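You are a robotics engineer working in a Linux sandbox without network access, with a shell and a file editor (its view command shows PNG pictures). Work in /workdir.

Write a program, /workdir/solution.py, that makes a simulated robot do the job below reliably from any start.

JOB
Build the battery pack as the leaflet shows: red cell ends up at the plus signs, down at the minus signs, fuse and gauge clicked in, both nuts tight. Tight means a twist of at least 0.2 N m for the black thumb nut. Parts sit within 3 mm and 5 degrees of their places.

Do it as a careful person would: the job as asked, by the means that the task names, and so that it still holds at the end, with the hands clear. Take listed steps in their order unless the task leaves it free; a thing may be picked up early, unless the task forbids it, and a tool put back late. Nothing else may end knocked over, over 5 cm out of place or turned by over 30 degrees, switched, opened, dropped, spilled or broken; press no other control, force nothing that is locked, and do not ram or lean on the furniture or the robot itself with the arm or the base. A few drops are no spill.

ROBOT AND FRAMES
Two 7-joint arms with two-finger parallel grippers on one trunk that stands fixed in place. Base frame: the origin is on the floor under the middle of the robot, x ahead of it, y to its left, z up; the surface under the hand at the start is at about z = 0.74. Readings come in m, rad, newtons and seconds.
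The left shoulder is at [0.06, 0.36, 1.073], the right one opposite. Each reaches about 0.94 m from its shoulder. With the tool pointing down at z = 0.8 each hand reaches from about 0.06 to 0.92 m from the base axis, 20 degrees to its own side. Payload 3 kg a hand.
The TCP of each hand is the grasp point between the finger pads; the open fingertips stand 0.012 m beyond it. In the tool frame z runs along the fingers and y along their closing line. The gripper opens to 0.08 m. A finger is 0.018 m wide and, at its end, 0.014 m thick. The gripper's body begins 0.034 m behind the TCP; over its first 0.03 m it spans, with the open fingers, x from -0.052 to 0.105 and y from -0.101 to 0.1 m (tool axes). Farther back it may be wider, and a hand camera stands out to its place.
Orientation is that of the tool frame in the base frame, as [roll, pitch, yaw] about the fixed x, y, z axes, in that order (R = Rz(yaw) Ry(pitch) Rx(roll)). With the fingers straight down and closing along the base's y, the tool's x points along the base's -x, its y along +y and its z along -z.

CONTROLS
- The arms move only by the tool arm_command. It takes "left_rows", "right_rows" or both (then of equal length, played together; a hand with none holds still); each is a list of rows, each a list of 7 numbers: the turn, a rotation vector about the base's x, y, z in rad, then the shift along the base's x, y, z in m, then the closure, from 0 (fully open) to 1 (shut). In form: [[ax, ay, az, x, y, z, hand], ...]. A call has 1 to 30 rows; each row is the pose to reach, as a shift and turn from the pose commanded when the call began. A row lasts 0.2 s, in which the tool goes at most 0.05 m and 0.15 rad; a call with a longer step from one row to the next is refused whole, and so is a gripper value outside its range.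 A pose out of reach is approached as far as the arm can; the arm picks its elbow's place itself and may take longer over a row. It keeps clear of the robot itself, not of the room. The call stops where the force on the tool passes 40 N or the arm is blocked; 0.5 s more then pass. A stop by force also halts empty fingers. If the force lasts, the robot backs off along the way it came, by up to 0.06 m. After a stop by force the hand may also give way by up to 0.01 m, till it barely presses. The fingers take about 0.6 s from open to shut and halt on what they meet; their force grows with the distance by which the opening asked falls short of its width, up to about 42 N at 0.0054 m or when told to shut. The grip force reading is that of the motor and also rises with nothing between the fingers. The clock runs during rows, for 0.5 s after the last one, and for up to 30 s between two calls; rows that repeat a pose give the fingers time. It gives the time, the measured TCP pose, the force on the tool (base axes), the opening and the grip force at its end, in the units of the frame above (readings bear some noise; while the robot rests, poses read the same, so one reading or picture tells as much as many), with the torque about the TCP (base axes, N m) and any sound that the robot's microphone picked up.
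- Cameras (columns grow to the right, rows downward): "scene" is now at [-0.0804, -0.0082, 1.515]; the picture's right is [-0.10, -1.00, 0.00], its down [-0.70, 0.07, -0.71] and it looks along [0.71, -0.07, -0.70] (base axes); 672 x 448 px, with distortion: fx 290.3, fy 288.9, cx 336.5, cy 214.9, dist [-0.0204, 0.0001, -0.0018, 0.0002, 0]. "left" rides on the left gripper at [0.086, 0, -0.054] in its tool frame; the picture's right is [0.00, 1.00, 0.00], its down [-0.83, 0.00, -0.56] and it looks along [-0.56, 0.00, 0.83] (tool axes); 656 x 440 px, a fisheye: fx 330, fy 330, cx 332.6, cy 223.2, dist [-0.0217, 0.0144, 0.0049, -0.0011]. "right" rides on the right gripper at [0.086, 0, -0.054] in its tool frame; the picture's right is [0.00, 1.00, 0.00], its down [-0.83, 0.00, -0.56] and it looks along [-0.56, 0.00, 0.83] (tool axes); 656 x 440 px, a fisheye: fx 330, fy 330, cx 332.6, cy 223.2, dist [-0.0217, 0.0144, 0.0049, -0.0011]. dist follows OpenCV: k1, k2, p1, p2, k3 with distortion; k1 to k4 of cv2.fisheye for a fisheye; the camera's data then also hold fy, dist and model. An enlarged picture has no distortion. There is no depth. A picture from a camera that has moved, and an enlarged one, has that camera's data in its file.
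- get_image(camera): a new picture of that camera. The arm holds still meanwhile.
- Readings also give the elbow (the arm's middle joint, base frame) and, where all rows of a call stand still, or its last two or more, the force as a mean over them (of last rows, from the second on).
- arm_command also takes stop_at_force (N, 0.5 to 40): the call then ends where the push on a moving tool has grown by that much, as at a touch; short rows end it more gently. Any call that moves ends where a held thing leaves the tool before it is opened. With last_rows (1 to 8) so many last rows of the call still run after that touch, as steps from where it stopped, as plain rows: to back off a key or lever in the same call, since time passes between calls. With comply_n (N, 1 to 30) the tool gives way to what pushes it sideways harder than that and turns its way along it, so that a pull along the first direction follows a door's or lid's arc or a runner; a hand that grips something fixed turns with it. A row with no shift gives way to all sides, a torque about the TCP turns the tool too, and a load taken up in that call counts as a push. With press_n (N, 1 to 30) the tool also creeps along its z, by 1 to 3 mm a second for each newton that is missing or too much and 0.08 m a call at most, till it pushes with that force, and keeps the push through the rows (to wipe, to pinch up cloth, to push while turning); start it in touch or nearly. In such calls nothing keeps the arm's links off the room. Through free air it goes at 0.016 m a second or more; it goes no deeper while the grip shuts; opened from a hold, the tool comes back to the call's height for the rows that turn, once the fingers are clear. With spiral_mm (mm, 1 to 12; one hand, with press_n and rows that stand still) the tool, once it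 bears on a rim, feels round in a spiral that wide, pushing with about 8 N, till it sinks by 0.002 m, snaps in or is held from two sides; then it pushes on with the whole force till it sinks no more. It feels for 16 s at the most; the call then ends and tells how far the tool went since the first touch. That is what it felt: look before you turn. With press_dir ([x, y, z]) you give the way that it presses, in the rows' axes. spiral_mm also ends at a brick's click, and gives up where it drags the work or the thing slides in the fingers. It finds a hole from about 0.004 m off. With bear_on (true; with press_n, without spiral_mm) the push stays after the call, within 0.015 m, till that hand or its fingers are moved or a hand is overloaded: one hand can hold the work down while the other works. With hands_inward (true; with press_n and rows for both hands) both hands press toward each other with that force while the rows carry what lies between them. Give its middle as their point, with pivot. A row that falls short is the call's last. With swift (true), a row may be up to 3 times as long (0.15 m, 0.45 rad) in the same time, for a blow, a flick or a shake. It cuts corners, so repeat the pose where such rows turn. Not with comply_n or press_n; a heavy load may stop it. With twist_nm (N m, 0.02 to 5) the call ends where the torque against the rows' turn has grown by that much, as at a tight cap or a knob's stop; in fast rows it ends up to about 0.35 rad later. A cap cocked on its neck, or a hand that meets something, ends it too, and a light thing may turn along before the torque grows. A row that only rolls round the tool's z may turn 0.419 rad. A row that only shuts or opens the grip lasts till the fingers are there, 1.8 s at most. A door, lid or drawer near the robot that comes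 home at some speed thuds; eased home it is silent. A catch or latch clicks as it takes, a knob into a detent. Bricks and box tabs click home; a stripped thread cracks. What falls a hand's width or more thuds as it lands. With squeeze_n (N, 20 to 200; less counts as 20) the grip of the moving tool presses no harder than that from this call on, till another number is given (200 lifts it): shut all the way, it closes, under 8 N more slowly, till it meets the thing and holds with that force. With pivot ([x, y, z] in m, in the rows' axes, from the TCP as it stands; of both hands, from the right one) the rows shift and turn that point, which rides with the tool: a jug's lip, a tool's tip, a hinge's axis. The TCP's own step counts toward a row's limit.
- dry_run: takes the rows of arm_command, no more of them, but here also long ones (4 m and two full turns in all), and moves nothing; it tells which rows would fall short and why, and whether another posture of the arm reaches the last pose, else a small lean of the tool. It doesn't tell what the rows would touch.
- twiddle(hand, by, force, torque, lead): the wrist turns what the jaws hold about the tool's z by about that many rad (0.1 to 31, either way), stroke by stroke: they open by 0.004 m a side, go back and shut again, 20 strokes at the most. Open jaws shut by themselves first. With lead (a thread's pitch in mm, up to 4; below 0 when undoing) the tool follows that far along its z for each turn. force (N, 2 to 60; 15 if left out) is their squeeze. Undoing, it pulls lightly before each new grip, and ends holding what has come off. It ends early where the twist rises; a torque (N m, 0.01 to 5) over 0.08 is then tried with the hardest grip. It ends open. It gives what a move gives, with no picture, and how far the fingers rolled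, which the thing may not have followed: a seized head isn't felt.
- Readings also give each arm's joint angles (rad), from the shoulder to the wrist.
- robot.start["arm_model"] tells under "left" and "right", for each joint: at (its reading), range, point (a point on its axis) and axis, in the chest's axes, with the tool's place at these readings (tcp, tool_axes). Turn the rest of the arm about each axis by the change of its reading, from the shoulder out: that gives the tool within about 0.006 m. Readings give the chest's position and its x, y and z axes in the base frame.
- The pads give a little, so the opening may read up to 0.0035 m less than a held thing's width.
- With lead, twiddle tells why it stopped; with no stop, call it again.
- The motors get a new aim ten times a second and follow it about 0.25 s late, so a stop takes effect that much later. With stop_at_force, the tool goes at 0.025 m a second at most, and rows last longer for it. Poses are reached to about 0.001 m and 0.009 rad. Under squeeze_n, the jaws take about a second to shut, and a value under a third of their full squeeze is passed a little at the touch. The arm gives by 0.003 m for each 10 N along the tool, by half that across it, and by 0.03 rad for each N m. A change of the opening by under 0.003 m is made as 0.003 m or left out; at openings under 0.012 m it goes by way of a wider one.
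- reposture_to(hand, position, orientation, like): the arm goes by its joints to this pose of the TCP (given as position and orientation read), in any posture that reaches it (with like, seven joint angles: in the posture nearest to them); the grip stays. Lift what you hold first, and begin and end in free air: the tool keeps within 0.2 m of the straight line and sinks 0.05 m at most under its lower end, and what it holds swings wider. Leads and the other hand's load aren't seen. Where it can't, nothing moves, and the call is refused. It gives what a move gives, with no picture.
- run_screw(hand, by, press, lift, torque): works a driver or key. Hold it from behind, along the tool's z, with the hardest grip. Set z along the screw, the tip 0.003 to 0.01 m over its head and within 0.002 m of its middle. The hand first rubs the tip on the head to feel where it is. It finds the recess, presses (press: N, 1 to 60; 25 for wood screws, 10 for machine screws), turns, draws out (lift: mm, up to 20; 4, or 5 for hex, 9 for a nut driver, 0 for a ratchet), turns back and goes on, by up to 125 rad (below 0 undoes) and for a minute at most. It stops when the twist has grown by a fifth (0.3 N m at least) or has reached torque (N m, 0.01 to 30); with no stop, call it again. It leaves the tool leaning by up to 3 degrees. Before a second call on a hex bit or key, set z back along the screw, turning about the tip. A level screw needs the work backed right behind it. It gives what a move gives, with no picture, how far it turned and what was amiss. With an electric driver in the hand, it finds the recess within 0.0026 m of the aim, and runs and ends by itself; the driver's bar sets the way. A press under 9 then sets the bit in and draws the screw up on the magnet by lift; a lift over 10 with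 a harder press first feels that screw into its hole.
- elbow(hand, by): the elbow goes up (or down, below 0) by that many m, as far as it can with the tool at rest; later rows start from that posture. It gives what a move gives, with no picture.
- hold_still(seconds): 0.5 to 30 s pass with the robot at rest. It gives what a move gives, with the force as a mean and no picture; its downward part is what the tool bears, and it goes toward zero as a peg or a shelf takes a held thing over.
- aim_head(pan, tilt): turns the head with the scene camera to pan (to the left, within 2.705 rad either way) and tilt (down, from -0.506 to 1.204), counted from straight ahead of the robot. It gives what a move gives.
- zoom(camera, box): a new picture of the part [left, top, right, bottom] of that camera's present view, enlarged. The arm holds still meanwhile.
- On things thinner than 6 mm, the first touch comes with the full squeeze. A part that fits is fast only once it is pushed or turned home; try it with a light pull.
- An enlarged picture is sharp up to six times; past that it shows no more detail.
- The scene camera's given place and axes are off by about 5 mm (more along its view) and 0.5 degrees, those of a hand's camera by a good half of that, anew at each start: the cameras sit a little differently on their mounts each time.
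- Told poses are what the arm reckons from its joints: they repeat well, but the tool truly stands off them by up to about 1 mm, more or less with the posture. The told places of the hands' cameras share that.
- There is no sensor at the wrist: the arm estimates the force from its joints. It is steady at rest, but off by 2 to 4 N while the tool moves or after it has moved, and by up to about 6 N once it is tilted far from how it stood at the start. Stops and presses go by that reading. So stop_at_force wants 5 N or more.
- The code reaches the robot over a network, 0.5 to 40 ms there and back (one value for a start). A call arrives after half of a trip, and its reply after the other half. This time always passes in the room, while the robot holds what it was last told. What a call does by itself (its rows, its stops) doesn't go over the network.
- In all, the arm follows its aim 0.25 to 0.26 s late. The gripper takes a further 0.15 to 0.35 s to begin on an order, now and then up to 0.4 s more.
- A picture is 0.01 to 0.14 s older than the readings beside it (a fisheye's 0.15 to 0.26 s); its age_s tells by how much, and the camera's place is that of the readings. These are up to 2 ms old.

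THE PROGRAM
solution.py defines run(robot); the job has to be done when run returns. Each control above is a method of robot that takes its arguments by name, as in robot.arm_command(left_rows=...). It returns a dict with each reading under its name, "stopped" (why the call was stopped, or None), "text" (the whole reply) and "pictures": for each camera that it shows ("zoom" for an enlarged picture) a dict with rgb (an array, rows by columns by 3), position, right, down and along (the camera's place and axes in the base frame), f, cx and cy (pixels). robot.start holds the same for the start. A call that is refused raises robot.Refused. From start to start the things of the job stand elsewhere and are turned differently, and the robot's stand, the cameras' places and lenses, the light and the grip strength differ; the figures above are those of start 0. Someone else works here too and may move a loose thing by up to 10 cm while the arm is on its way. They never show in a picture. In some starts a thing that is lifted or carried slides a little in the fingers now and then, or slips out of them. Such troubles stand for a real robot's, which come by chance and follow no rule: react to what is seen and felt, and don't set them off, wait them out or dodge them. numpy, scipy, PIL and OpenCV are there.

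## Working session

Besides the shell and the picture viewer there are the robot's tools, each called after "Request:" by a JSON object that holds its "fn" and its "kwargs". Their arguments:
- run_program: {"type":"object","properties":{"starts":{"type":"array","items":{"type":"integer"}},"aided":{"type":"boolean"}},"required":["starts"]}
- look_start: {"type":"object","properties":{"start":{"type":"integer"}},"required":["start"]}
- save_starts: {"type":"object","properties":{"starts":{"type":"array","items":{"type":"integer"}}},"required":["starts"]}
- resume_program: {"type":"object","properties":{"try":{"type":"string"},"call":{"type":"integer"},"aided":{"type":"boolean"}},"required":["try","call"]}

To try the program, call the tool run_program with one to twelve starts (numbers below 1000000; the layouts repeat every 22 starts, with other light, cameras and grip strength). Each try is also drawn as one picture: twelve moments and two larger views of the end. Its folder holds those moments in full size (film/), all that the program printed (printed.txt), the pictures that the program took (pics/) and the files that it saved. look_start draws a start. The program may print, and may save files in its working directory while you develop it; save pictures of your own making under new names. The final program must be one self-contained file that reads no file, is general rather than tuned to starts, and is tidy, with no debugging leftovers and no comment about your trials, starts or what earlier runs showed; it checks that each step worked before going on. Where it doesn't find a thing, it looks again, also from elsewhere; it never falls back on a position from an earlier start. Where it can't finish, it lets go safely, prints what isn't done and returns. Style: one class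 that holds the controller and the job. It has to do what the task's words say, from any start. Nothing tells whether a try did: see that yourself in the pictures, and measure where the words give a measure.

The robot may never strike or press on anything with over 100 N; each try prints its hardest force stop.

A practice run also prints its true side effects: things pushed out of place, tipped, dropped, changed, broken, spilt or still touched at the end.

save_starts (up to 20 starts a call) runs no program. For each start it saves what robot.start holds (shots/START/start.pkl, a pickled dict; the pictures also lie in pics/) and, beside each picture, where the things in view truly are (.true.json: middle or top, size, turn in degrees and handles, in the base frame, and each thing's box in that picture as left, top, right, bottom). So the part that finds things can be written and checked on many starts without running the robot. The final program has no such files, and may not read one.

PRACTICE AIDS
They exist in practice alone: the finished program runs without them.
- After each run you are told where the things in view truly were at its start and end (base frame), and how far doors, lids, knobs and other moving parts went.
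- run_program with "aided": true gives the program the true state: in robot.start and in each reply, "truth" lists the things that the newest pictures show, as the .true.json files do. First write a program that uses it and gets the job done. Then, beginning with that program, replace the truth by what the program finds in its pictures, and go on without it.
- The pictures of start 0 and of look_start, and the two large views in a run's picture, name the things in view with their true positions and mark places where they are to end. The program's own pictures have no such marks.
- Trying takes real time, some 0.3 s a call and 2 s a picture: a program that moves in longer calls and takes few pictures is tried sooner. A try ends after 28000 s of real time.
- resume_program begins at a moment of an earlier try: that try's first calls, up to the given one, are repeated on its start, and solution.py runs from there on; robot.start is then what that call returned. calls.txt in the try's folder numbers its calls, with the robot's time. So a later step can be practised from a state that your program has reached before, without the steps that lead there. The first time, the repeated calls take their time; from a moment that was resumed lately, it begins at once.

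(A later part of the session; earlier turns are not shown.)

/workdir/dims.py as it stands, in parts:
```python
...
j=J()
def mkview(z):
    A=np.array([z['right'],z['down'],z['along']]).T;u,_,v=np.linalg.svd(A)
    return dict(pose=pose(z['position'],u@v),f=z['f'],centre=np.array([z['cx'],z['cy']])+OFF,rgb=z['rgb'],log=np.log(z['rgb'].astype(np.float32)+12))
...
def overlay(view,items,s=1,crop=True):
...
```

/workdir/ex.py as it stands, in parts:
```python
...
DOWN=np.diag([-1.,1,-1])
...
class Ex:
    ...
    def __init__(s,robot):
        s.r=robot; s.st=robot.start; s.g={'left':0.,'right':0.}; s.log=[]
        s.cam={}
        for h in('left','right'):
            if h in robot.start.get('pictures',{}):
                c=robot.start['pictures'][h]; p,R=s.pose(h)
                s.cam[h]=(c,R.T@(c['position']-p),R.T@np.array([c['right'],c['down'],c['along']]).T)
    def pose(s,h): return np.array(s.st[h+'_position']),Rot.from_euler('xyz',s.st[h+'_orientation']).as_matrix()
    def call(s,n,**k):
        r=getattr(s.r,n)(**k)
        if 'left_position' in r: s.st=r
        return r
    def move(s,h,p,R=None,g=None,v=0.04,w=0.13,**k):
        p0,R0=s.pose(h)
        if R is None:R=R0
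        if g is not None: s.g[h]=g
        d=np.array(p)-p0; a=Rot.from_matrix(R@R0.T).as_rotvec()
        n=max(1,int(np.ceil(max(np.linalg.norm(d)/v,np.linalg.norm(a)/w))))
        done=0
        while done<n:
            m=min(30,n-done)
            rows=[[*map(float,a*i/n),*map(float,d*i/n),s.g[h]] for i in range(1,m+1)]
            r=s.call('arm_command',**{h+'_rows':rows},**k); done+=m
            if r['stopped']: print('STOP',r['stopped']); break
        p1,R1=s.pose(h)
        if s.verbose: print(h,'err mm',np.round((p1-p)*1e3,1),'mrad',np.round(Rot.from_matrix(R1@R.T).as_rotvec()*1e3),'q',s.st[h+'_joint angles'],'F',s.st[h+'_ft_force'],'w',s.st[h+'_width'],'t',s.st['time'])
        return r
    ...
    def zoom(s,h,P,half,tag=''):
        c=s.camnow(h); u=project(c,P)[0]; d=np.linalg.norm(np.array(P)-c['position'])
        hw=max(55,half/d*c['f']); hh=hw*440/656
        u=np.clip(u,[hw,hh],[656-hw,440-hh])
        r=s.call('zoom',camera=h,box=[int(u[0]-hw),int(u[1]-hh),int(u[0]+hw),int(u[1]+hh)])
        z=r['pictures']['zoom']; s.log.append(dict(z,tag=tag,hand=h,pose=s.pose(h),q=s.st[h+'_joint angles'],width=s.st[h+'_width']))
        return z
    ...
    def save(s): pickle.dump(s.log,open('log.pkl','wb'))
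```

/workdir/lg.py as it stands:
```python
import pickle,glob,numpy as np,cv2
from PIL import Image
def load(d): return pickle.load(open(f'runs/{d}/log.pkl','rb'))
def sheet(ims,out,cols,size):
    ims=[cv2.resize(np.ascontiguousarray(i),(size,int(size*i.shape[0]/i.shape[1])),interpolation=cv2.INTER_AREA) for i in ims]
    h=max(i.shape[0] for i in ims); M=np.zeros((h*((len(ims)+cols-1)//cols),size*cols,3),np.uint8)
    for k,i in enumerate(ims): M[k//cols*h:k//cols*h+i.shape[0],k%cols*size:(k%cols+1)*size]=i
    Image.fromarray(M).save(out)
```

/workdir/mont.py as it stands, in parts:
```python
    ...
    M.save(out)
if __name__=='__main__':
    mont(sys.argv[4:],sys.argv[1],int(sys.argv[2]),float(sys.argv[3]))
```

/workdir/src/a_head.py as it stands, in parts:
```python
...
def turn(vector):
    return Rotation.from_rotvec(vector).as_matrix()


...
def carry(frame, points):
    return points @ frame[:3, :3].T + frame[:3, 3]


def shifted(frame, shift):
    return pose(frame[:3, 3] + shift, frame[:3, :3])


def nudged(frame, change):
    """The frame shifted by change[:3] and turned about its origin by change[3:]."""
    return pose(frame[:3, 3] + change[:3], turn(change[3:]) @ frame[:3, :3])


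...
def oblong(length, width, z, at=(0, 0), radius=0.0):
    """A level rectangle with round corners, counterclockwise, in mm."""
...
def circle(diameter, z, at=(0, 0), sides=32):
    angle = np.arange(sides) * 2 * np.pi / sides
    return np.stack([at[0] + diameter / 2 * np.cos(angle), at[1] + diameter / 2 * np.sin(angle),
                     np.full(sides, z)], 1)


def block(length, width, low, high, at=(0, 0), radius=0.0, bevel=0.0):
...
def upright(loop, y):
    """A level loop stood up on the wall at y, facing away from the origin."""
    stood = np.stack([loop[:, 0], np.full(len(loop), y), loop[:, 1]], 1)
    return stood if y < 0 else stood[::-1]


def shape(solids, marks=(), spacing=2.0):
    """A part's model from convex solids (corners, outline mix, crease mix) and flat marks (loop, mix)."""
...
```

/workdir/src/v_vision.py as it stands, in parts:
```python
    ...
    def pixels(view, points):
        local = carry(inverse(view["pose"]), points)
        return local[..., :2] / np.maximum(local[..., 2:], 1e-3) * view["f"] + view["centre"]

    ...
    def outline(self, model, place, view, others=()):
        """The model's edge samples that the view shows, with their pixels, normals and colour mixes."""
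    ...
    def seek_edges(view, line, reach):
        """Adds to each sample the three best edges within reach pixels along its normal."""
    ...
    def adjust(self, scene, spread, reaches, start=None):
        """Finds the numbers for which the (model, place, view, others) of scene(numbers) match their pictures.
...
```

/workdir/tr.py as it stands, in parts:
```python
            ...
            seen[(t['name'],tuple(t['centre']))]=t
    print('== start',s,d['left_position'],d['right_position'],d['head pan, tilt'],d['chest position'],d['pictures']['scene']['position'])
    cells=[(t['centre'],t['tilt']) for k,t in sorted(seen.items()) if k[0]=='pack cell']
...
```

View /workdir/v/a.png

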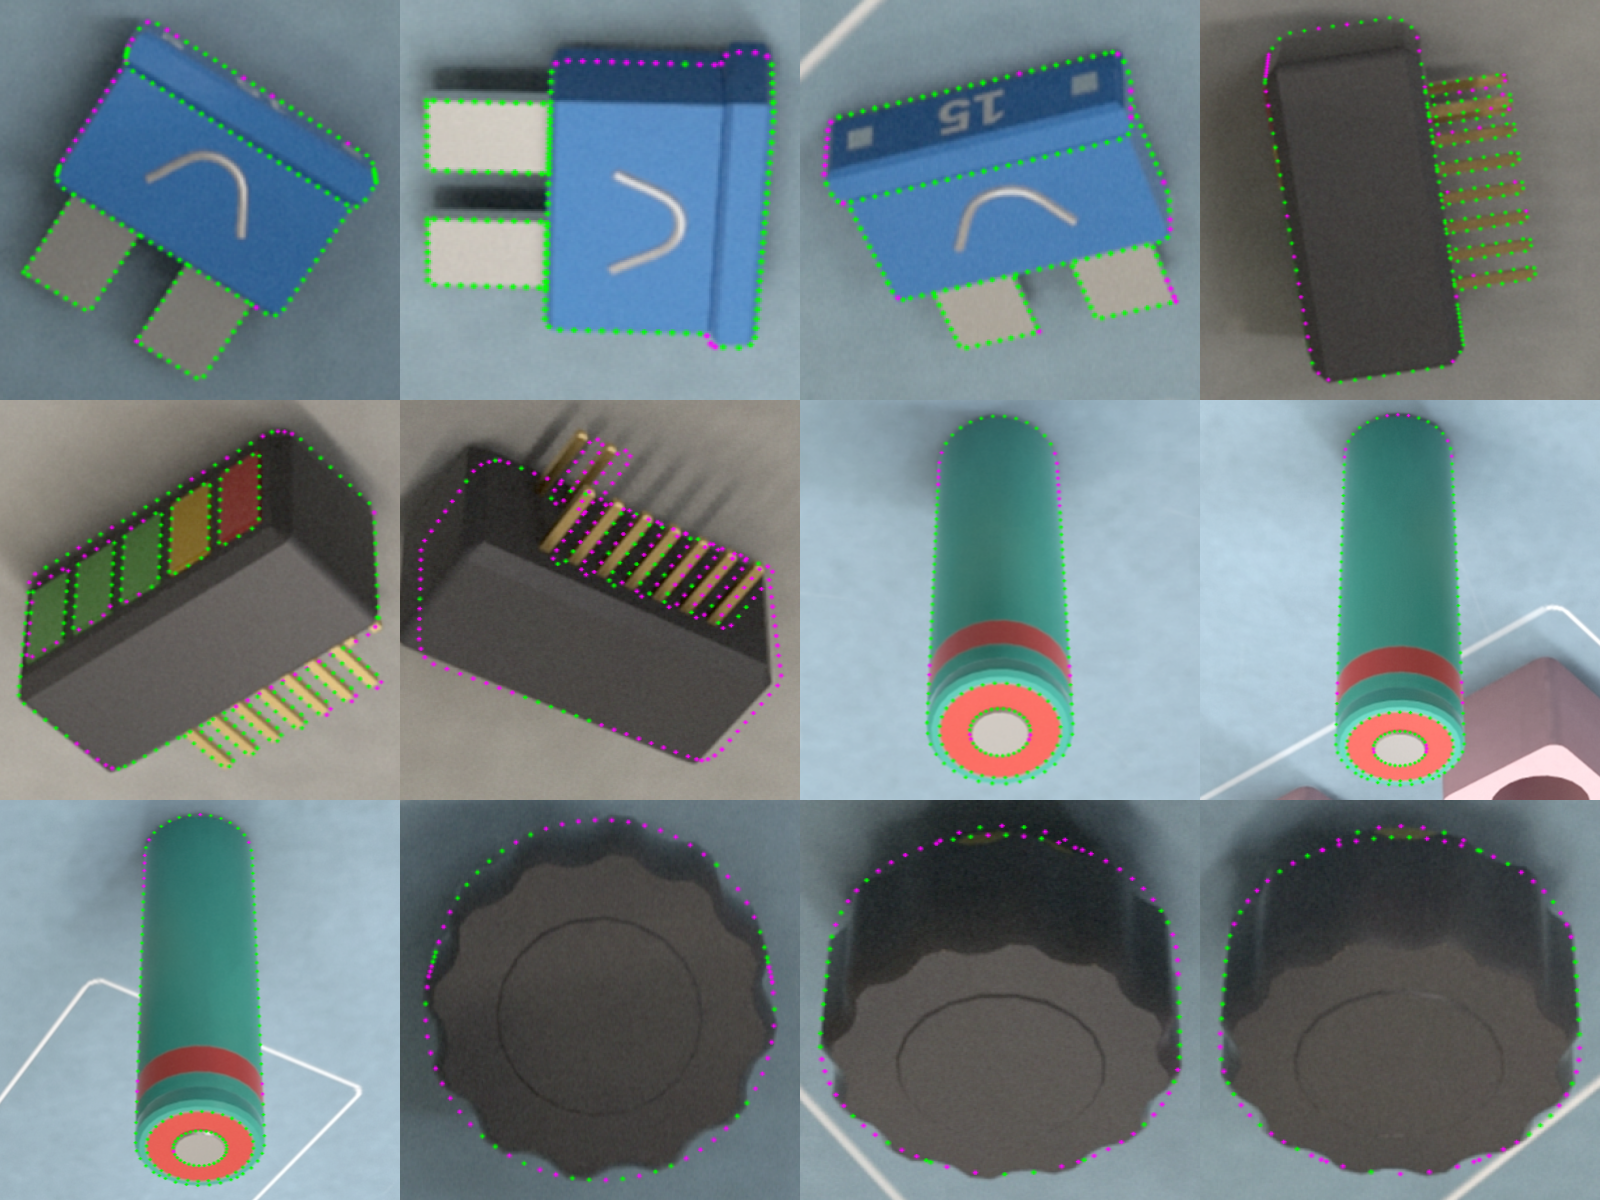

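```bash
cd /workdir
cat > e3.py <<'EOF'
def run(robot):
    np.set_printoptions(precision=2,suppress=True)
    e=Ex(robot)
    e.move('left',[0.33,0.50,1.05],DOWN)
    T=np.array([0.76,-0.02,0.93])
    e.move('right',T,DOWN)
    def cmd(d,a=(0,0,0),n=3,**k):
        r=e.call('arm_command',right_rows=[[*map(float,a),*map(float,d),0.]]*n,**k); return r
    def err(T,R=DOWN):
        p,R1=e.pose('right'); return T-p,Rot.from_matrix(R@R1.T).as_rotvec()
    for trial in range(3):
        for i in range(5):
            d,a=err(T); print(trial,i,d*1e3,a*1e3,e.st['right_ft_force']); cmd(d,a)
        T=T+[[0.02,0.03,0],[-0.05,-0.05,0.03],[0,0,0]][trial]; e.move('right',T,DOWN)
    p0=e.pose('right')[0]
    for i in range(6):
        cmd([0.0002,0,0]); print('x step',(e.pose('right')[0]-p0)*1e3)
    for i in range(4):
        cmd([-0.0002,0,0]); print('x back',(e.pose('right')[0]-p0)*1e3)
    for i in range(3):
        cmd([0,0,0]); print('still',(e.pose('right')[0]-p0)*1e3,err(T)[1]*1e3)
    for i in range(4):
        cmd([0,0,-0.005]); print('down',(e.pose('right')[0]-p0)*1e3,err(T)[1]*1e3,e.st['right_ft_force'])
    T=np.array([0.62,-0.12,0.93]); e.move('right',T,DOWN,g=1.0); e.move('right',[0.62,-0.12,0.775],DOWN)
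    r=e.call('arm_command',right_rows=[[0,0,0,0,0,-0.002*i,1.] for i in range(1,13)],stop_at_force=6)
    print(r['text'][:900].replace('\n',' | ')); 
    r=e.call('arm_command',right_rows=[[0,0,0,0,0,0.02,1.]]*3); print(r['right_position'],r['right_ft_force'])
    r=e.call('arm_command',right_rows=[[0,0,0,0,0,-0.017,1.]]*3); print(r['right_position'],r['right_ft_force'])
    r=e.call('arm_command',right_rows=[[0,0,0,0,0,0,1.]]*15,press_n=10); print(r['text'][:500].replace('\n',' | '),r['right_position'],r['right_ft_force'])
    r=e.call('arm_command',right_rows=[[0,0,0,0,0,0.02,1.]]*3); print(r['right_position'],r['right_ft_force'])
    print(e.r.dry_run(right_rows=[[0,0,0,0.1,0,0.1,1.],[0,0,0,0.4,0,0.1,1.]]))
    for box in ([-40,300,200,540],[100,20,540,440],[300,200,330,230],[300.5,200.2,410.5,310.2]):
        try:
            r=e.r.zoom(camera='right',box=box); z=r['pictures']['zoom']; print(r['text'],z['rgb'].shape,z['f'],z['cx'],z['cy'])
        except robot.Refused as x: print('refused',x)
EOF
cat ex.py e3.py > solution.py
```

```text
(no output)
```

Request:
{"fn": "run_program", "kwargs": {"starts": [0]}}

```text
start 0: the program ran to its end; ended at 57 s after 49 calls; force stops 0; side effects: none; picture: runs/006_start0/film.png
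truly, at the start (base frame, m): pack cell middle [0.616, 0.32, 0.78], turned -173.0 degrees; pack cell middle [0.65, 0.281, 0.78], turned -90.0 degrees; pack cell middle [0.65, 0.227, 0.78], turned -90.0 degrees; pack cell middle [0.627, 0.103, 0.78], turned -4.0 degrees; pack cell middle [0.712, 0.335, 0.78], turned -90.0 degrees; pack cell middle [0.754, 0.292, 0.78], turned -77.0 degrees; pack cell middle [0.737, 0.218, 0.78], turned 151.0 degrees; pack cell middle [0.712, 0.173, 0.78], turned -90.0 degrees; cell frame middle [0.836, 0.216, 0.758], turned 178.0 degrees; link plate middle [0.704, -0.047, 0.753], turned 2.0 degrees; link plate middle [0.882, 0.102, 0.753], turned -54.0 degrees; protection board middle [0.607, -0.315, 0.759], turned 58.0 degrees; pack hood middle [0.853, -0.362, 0.764], turned -92.0 degrees; pack fuse middle [0.705, -0.201, 0.751], turned -122.0 degrees; gauge module middle [0.705, -0.426, 0.746], turned 9.0 degrees; black thumb nut middle [0.766, -0.279, 0.756], turned 34.0 degrees
truly, at the end (base frame, m): pack cell middle [0.616, 0.32, 0.78], turned -173.0 degrees; pack cell middle [0.65, 0.281, 0.78], turned -90.0 degrees; pack cell middle [0.65, 0.227, 0.78], turned -90.0 degrees; pack cell middle [0.627, 0.103, 0.78], turned -4.0 degrees; pack cell middle [0.712, 0.335, 0.78], turned -90.0 degrees; pack cell middle [0.754, 0.292, 0.78], turned -77.0 degrees; pack cell middle [0.737, 0.218, 0.78], turned 151.0 degrees; pack cell middle [0.712, 0.173, 0.78], turned -90.0 degrees; cell frame middle [0.836, 0.216, 0.758], turned 178.0 degrees; link plate middle [0.704, -0.047, 0.753], turned 2.0 degrees; link plate middle [0.882, 0.102, 0.753], turned -54.0 degrees; protection board middle [0.607, -0.315, 0.759], turned 58.0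 degrees; pack hood middle [0.853, -0.362, 0.764], turned -92.0 degrees; pack fuse middle [0.705, -0.201, 0.751], turned -122.0 degrees; gauge module middle [0.705, -0.426, 0.746], turned 9.0 degrees; black thumb nut middle [0.766, -0.279, 0.756], turned 34.0 degrees
own [ 0.8  0.1 -4.7] [ 3.59 -2.   -1.6 ] [-0.7, 1.1, 0.8]
down [  1.    0.2 -10. ] [ 3.59 -2.   -1.6 ] [-1.9, 1.3, 1.4]
down [  0.9   0.4 -15. ] [-1.6  3.  -2.6] [-2.2, 0.2, 0.7]
down [  1.    0.6 -20.2] [-1.6  3.  -2.6] [-1.3, 0.8, 0.2]
time: 49.9 | left_position: [0.3298, 0.4998, 1.0496] | left_orientation: [3.141, 0.0, -3.14] | left_ft_force: [0.9, -0.2, -1.8] | left_ft_torque: [-0.26, -0.19, 0.1] | left_width: 0.0801 | left_grip_force: 0.0 | left_joint angles: [-0.178, -0.812, -0.288, 2.813, -0.229, 1.131, -0.279] | left_elbow: [-0.1161, 0.352, 1.348] | right_position: [0.6196, -0.1205, 0.7606] | right_orientation: [-3.138, -0.002, 3.136] | right_ft_force: [-0.6, 0.7, 1.6] | right_ft_torque: [-0.1, 0.0, 0.11] | right_width: 0.0 | right_grip_force: 27.7 | right_joint angles: [0.401, 0.688, 0.003, 1.953, -0.009, 0.504, 0.417] | right_elbow: [0.303, -0.256, 1.265] | right joints allow a turn about the tool's z of: [2.269, -4.712] | chest position: [0.0003, 0.0001, 1.0728] | chest axes: [[1.0, 0.0, 0.0], [0.0, 1.0, 0.0], [0.0, 0.0, 1.0]] | head pan, tilt: [-0.098, 0.78] | stopped in row 10 (right hand): the force on the tool changed by as much as was asked; the 
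[0.6187, -0.1204, 0.7801] [-0.3, 1.9, 0.0]
[0.6189, -0.1204, 0.7629] [-0.6, 0.2, 0.6]
time: 55.7 | left_position: [0.3295, 0.4997, 1.0496] | left_orientation: [3.141, 0.0, -3.14] | left_ft_force: [0.9, -0.6, -1.9] | left_mean force: [0.95, -0.49, -1.9] | left_ft_torque: [-0.22, -0.24, 0.05] | left_width: 0.0801 | left_grip_force: 0.1 | left_joint angles: [-0.178, -0.812, -0.288, 2.813, -0.229, 1.131, -0.279] | left_elbow: [-0.1161, 0.352, 1.348] | right_position: [0.6188, -0.1204, 0.7604] | right_orientation: [-3.14, 0.0, 3.136] | right_ft_force: [-5.9, -2.6, 12.0] | right_mean force: [-4.83, -2.14, 9.64] [0.6188, -0.1204, 0.7604] [-5.9, -2.6, 12.0]
[0.6185, -0.1207, 0.776] [-1.3, 0.0, -0.3]
{'stopped': None, 'text': 'right hand would fall short: row 2 (row 2: the arm is stretched; short by 0.189 m and 0.0 rad; no clear posture reaches the last pose from here)', 'right hand would fall short': 'row 2 (row 2: the arm is stretched; short by 0.189 m and 0.0 rad; no clear posture reaches the last pose from here)', 'pictures': {}}
refused -40 is not a number from 0 to 656
1.01 times; it has an f, cx and cy of its own (656, 656, 3) 334.8 355.5 313.1
7.42 times; it has an f, cx and cy of its own (656, 656, 3) 2447.2 459.0 389.1
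5.73 times; it has an f, cx and cy of its own (656, 656, 3) 1889.7 189.0 134.0
```

```bash
cd /workdir; head -32 runs/006_start0/printed.txt | cut -c1-700
```

```text
0 0 [ 0.6  0.8 -1. ] [ 0.59  0.   -1.59] [0.0, -0.1, -0.7]
0 1 [-0.4 -0.4  1. ] [ 0.59  0.   -1.59] [-0.6, -0.6, -0.6]
0 2 [ 0.5 -0.2 -0.3] [ 0.59  0.   -1.59] [0.1, -0.2, -0.7]
0 3 [-0.6  0.  -0.2] [ 0.41 -0.    6.59] [0.2, -0.7, -0.4]
0 4 [ 0.1 -0.1  0.3] [-0.59 -0.   -1.59] [-0.2, -0.6, -0.2]
1 0 [ 3.5  3.9 -0.2] [-1.59 -0.   -1.59] [0.5, 1.5, -0.6]
1 1 [ 3.5  4.3 -0.2] [-0.59 -0.   -1.59] [0.4, 1.4, -0.5]
1 2 [2.8 3.1 0.1] [-3.6  4.  -1.6] [-1.0, 1.2, -0.4]
1 3 [3.6 3.  0.4] [-2.59  4.    0.59] [-1.6, 1.7, -0.9]
1 4 [ 3.4  2.9 -0.1] [-2.6  4.  -1.6] [-1.2, 0.9, -0.3]
2 0 [ 0.5 -0.   0.4] [ 1.59 -0.01  6.59] [-1.6, 1.0, 0.2]
2 1 [0.6 0.1 0.3] [ 3.59 -2.   -1.6 ] [-1.7, 1.1, 0.3]
2 2 [-0.5 -0.3 -0.6] [-5.59 -0.   -1.59] [-2.1, 0.7, 0.4]
2 3 [ 0.   0.1 -0.1] [ 3.59 -2.   -1.6 ] [-1.3, 1.4, -0.1]
2 4 [0.1 0.2 0.2] [-5.59  0.02  7.59] [-0.8, 1.3, -0.6]
x step [0. 0. 0.]
x step [0. 0. 0.]
x step [0.6 0.1 0.4]
x step [0.6 0.1 0.4]
x step [0.6 0.1 0.4]
x step [1.8 0.1 0.6]
x back [1.8 0.1 0.6]
x back [0.5 0.2 0.3]
x back [0.6 0.2 0.3]
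x back [0.6 0.2 0.3]
still [0.6 0.2 0.3] [ 3.59 -2.   -1.6 ]
still [0.6 0.2 0.3] [ 3.59 -2.   -1.6 ]
still [0.6 0.2 0.3] [ 3.59 -2.   -1.6 ]
down [ 0.8  0.1 -4.7] [ 3.59 -2.   -1.6 ] [-0.7, 1.1, 0.8]
down [  1.    0.2 -10. ] [ 3.59 -2.   -1.6 ] [-1.9, 1.3, 1.4]
down [  0.9   0.4 -15. ] [-1.6  3.  -2.6] [-2.2, 0.2, 0.7]
down [  1.    0.6 -20.2] [-1.6  3.  -2.6] [-1.3, 0.8, 0.2]
```

```bash
cd /workdir; python3 -c "
from lg import *
Q=[]
for d in glob.glob('runs/00[345]_*'):
    q=[tuple(z['q']) for z in load(d[5:]) if z.get('hand')=='right' and 'q' in z]
    Q.append(np.array(sorted(set(q))))
big=max(Q,key=len);A=np.vstack(Q);print(len(big),len(A))
st=np.arange(0.0021,0.02,0.0000002)
for k in range(7):
    s=abs(np.exp(2j*np.pi*A[:,k][:,None]/st).mean(0));s2=abs(np.exp(2j*np.pi*big[:,k][:,None]/st).mean(0))
    print(k,st[s.argmax()].round(6),s.max().round(2),'|',st[s2.argmax()].round(6),s2.max().round(2))
"
```

```text
24 69
0 0.002342 0.53 | 0.002454 0.57
1 0.002342 0.64 | 0.002342 0.64
2 0.002341 0.57 | 0.003056 0.58
3 0.002341 0.6 | 0.002341 0.72
4 0.002342 0.58 | 0.002342 0.73
5 0.002343 0.59 | 0.002342 0.69
6 0.002342 0.56 | 0.005132 0.66
```

```bash
cd /workdir
cat > m1.py <<'EOF'
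exec(open('dims.py').read())
import glob
def tiles(s): return [mkview(z) for z in load(glob.glob(f'runs/00[45]_start{s}')[0][5:]) if z['tag']=='tile']
def mosaic(T,z=.748,x=(.45,1.05),y=(-.65,.5),r=1e-3):
    Xs,Ys=np.meshgrid(np.arange(x[1],x[0],-r),np.arange(y[1],y[0],-r),indexing='ij');P=np.stack([Xs,Ys,np.full_like(Xs,z)],-1)
    out=np.zeros(Xs.shape+(3,),np.uint8)
    for v in T:
        u=j.pixels(v,P).astype(np.float32);ok=(u>1).all(-1)&(u<np.array(v['rgb'].shape[1::-1])-2).all(-1)
        out[ok]=cv2.remap(v['rgb'],u[...,0],u[...,1],cv2.INTER_LINEAR)[ok]
    return out
if __name__=='__main__':
    ims=[]
    for s in(1,4):
        im=mosaic(tiles(s))
        for k in range(0,1150,50): cv2.line(im,(k,0),(k,10),(255,0,255));cv2.putText(im,str(500-k),(k+2,20),0,.35,(255,0,255))
        for k in range(0,600,50): cv2.line(im,(0,k),(10,k),(255,0,255));cv2.putText(im,str(1050-k),(12,k+4),0,.35,(255,0,255))
        ims.append(im)
    from PIL import Image
    Image.fromarray(np.vstack(ims)).save('v/a.png')
EOF
python3 m1.py
```

```text
(no output)
```

View /workdir/v/a.png

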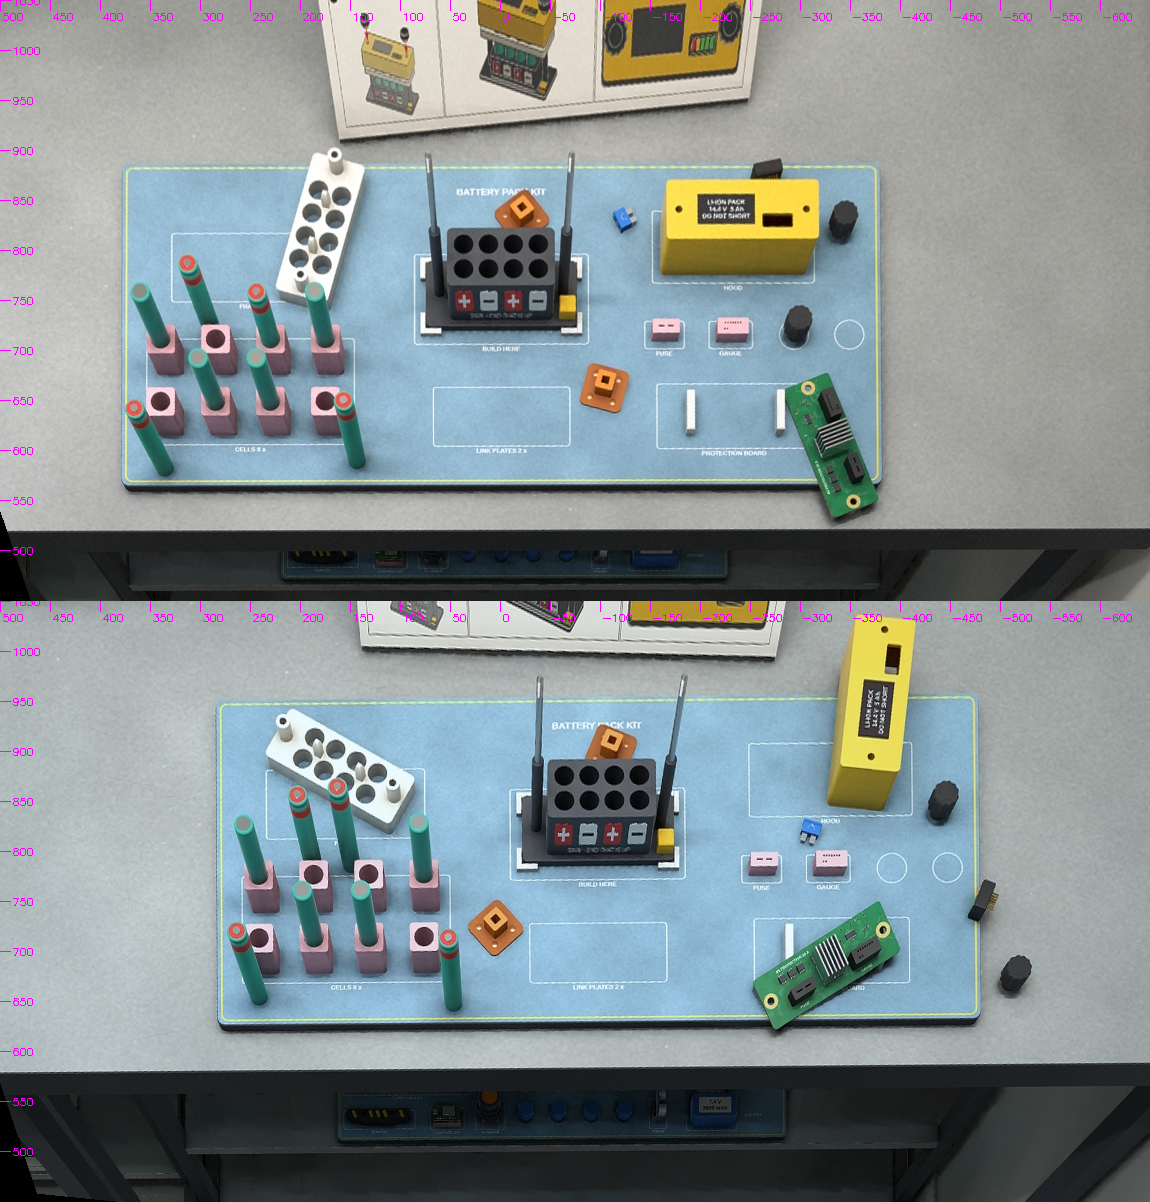

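```bash
cd /workdir; cat > src/b_shapes.py <<'EOF'
# The parts, in mm. In each part's own frame x points right and y back as the leaflet shows it, z up.
SLOTS = [(x, y) for x in (-36, -12, 12, 36) for y in (12, -12)]
POSTS = [(-62, 0), (62, 0)]
PEGS = [(-24, 0), (24, 0)]
SIGNS = {-36: "plus", -12: "minus", 12: "plus", 36: "minus"}
FOAMS = [(x, y) for x in (-173, -227, -281, -335) for y in (-127, -65)]
FUSE_SOCKET, GAUGE_SOCKET = (-34, -10), (34, -11)
PINS = [(2.54 * k, 3) for k in range(-3, 4)] + [(-7.62, -3), (-5.08, -3)]
BLADES = [(-4.6, 0), (4.6, 0)]


def make_models():
    holder = shape(
        [(block(150, 64, 0, 5, radius=4), None, None), (block(104, 56, 5, 37, radius=5), DARK, ANY),
         (block(16, 15.6, 5, 14.5, (66, -20), bevel=1), YELLOW, None)]
        + [(rod(10.9, 5, 58, at, 24), DARK, ANY) for at in POSTS]
        + [(np.vstack([rod(5.8, 58, 114, at, 24), circle(3, 116, at, 24)]), ANY, None) for at in POSTS],
        [(circle(19, 37, at), DARK) for at in SLOTS]
        + [(upright(oblong(17.2, 17.3, 0, (x, 22.8), 2), -28), RED if sign == "plus" else LIGHT)
           for x, sign in SIGNS.items()])
    kit = shape(
        [(block(760, 320, -8, 0, (0, -30), 8), None, None)]
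        + [(block(30, 30, 0, 26, at, 3), WARM, None) for at in FOAMS]
        + [(block(28, 15, 0, 10, (165, -39)), WARM, None), (block(32, 17, 0, 10, (232, -39)), WARM, None)]
        + [(block(8, 40, 0, 8, (x, -122)), WARM, None) for x in (190, 280)],
        [(oblong(754, 314, 0, (0, -30), 6), YELLOW), (oblong(750, 310, 0, (0, -30), 4), BLUE)], 6)
    foam = shape([(block(30, 30, 0, 26, radius=3), WARM, LIGHT)], [(circle(19.6, 26), DARK)], 1.5)
    can = (np.vstack([rod(18.25, 0.6, 64.2), rod(17.1, 0, 64.8)]), TEAL, None)
    plus = shape([can], [(circle(15.2, 64.8), RED)])
    minus = shape([can], [(circle(14, 64.8), RED)])
    frame = shape(
        [(block(144, 54, 0, 10, radius=4.7), ANY, LIGHT)] + [(rod(14, 10, 21, at, 24), ANY, None) for at in POSTS]
        + [(np.vstack([block(7, 7, 10, 17.5, at), oblong(4, 4, 20.2, at)]), ANY, None) for at in PEGS],
        [(circle(19.6, 10, at), ANY) for at in SLOTS] + [(circle(7, 21, at, 16), DARK) for at in POSTS])
    link = shape([(block(43, 43, 0, 1.5, radius=6), WARM, None), (block(18, 18, 1.5, 9.5, radius=2), ANY, ANY)],
                 [(oblong(7.7, 7.7, 9.5), DARK)], 1.5)
    board = shape(
        [(block(140, 50, 0, 1.6, radius=3), GREEN, None), (block(22, 30, 1.6, 14.6), ANY, None),
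         (block(24, 11.1, 1.6, 10.6, FUSE_SOCKET, 1), DARK, ANY), (block(28, 13, 1.6, 10.6, GAUGE_SOCKET, 1), DARK, ANY)],
        [(circle(14.1, 1.6, at), WARM) for at in POSTS] + [(circle(6.9, 1.6, at, 16), BLUE) for at in POSTS]
        + [(oblong(5.9, 1.4, 10.6, np.add(FUSE_SOCKET, at)), DARK) for at in BLADES]
        + [(oblong(1.4, 1.4, 10.6, np.add(GAUGE_SOCKET, at)), DARK) for at in PINS])
    fuse = shape([(block(18.2, 4.4, 0, 10.1, bevel=0.5), BLUE, None), (block(19, 5.2, 9.7, 12.4, bevel=0.5), BLUE, None)]
                 + [(block(5.2, 0.7, -6.9, 0, at), ANY, None) for at in BLADES], [], 0.8)
    gauge = shape([(block(28, 13, 0, 12.9, bevel=1), DARK, None)]
                  + [(block(0.8, 0.8, -6.9, 0, at), WARM, None) for at in PINS],
                  [(oblong(3.9, 8, 13.1, (5 * k - 10, 0)), mix)
                   for k, mix in enumerate((RED, WARM, GREEN, GREEN, GREEN))], 1.2)
    hood = shape([(block(148, 58, 0, 32, radius=4), YELLOW, ANY)],
                 [(circle(6.8, 32, at, 16), DARK) for at in POSTS]
                 + [(oblong(55.8, 29.8, 32, (-16, 0)), DARK), (oblong(29.6, 13.7, 32, (34, -11), 1.5), DARK)])
    nut = shape([(rod(25.2, 5, 16.7), DARK, ANY), (rod(16, 0, 5), None, None)], [], 1.5)
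    return dict(holder=holder, kit=kit, foam=foam, plus=plus, minus=minus, frame=frame, link=link, board=board,
                fuse=fuse, gauge=gauge, hood=hood, nut=nut)


EOF
cat > d3.py <<'EOF'
__name__='x'
exec(open('m1.py').read());exec(open('src/b_shapes.py').read())
M=make_models();out=[]
for s,H in((4,(.827,-.1)),(8,(.677,-.05)),(0,(.777,0))):
    T=tiles(s)
    H=pose([*H,.748],turn(-90*DEG*Z))
    v=max(T,key=lambda v:-np.linalg.norm(j.pixels(v,H[:3,3]+[0,0,.04])-[336,224]))
    best=max((j.fit(M['holder'],shifted(H,[dx,dy,0]),[v],reach=6*MM) for dx in(-.02,-.01,0,.01,.02) for dy in(-.01,0,.01)),key=lambda r:r[1])
    print(s,best[1],best[0][:3,3]*1e3)
    def kit(p):
        return shape([(block(p['f'],p['f'],0,p['fh'],at,3),WARM,LIGHT) for at in FOAMS]
        + [(block(p['al'],p['aw'],0,p['ah'],(p['ax'],p['ay'])),WARM,None),(block(p['bl'],p['bw'],0,p['ah'],(p['bx'],p['ay'])),WARM,None),(block(104,56,5,37,radius=5),DARK,ANY)]
        + [(block(p['rw'],p['rl'],0,8,(x,-122)),WARM,None) for x in(p['r1'],p['r2'])],
        [(oblong(p['L'],p['W'],0,(0,p['c']),6),YELLOW),(oblong(p['l'],p['w'],0,(0,p['c']),4),BLUE)]+[(circle(19,37,at),DARK) for at in SLOTS]+[(circle(p['fd'],p['fh'],at),DARK) for at in FOAMS],3)
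    p=dict(f=30.2,fh=26,al=28,aw=15,ah=10,ax=165,ay=-39,bl=32,bw=17,bx=232,rw=8,rl=40,r1=190,r2=280,L=754,W=314,l=750,w=310,c=-30,fd=19.6)
    cam=T[0]['pose']
    def scene(x,m=kit(p)): return [(m,nudged(best[0],x),v,()) for v in T]
    x,sh=j.adjust(scene,[.01]*3+[.02]*3,np.array([8,6,4,3,2,1.4,1])*MM);print(sh)
    pl=nudged(best[0],x)
    from scipy.optimize import minimize
    # one place for all tiles
    q=dict(p);keys=list(p)
    for reach in(3,2,1.5,1,1,1):
        m=kit(q);ms=[]
        from scipy.spatial import cKDTree
        key=lambda a:np.hstack([a['point'],a['out']*1e-3,a['face1']*1e-4+a['face2']*1e-4])
        for k in keys:
            mm=kit(dict(q,**{k:q[k]+1e-3}));d,i=cKDTree(key(mm)).query(key(m));dp=mm['point'][i]-m['point'];dp[np.linalg.norm(dp,axis=1)>2e-5]=0;ms.append(dp/1e-3)
        D=np.stack(ms,-1);JJ=[];RR=[];WW=[]
        for v in T:
            l=j.outline(m,pl,v)
            if len(l['point'])<3: continue
            j.seek_edges(v,l,max(2.5,reach*MM*l['scale']));off=lambda P,A:((j.pixels(v,carry(A,P))-l['pixel'])*l['normal']).sum(1)
            JJ.append(np.stack([off(l['point']+D[l['index'],:,k]*.01,pl)/.01 for k in range(len(keys))]+[off(l['point'],nudged(pl,np.eye(6)[k]*1e-5))/1e-5 for k in range(6)],1))
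            lim=max(1.6,reach*MM*l['scale']);f=np.clip(l['found'],-1e3,1e3);vt=l['trust']*np.maximum(0,1-(f/lim)**2)**2;c=vt.argmax(1);r=np.arange(len(c));RR.append(f[r,c]);WW.append(vt[r,c]*l['weight'])
        A=np.vstack(JJ);W=np.concatenate(WW);x=np.linalg.solve((A.T*W)@A+np.eye(A.shape[1])*.3,(A.T*W)@np.concatenate(RR))
        for k,n in enumerate(keys): q[n]+=x[k]
        pl=nudged(pl,x[-6:])
    print(' '.join(f'{k}={v:.1f}' for k,v in q.items()))
    if s==4: out=[overlay(v,[(kit(q),pl)],1,False) for v in (T[0],T[2],T[4],T[6])]
sheet(out,'v/a.png',2,672)
EOF
python3 d3.py
```

```text
4 0.8837221843260138 [824.47 -97.61 742.85]
0.4007177082964666
f=27.6 fh=27.0 al=31.2 aw=13.8 ah=9.3 ax=167.3 ay=-38.5 bl=34.4 bw=15.9 bx=233.8 rw=9.2 rl=40.5 r1=192.1 r2=284.0 L=762.7 W=323.5 l=757.6 w=317.5 c=-26.4 fd=19.6
8 0.9164216702537973 [674.99 -38.5  745.75]
0.5024954071512328
f=27.8 fh=22.9 al=31.4 aw=12.8 ah=10.6 ax=167.3 ay=-39.0 bl=34.7 bw=14.9 bx=233.8 rw=6.1 rl=40.3 r1=190.6 r2=282.1 L=762.6 W=323.1 l=758.0 w=318.2 c=-26.3 fd=19.4
0 0.9202129709774959 [783.76  -7.12 748.94]
0.3880889384701758
f=27.8 fh=27.2 al=27.9 aw=12.4 ah=10.7 ax=165.9 ay=-39.3 bl=35.2 bw=14.5 bx=234.3 rw=6.3 rl=40.3 r1=190.6 r2=280.4 L=762.8 W=323.4 l=757.9 w=317.8 c=-26.3 fd=19.9
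```

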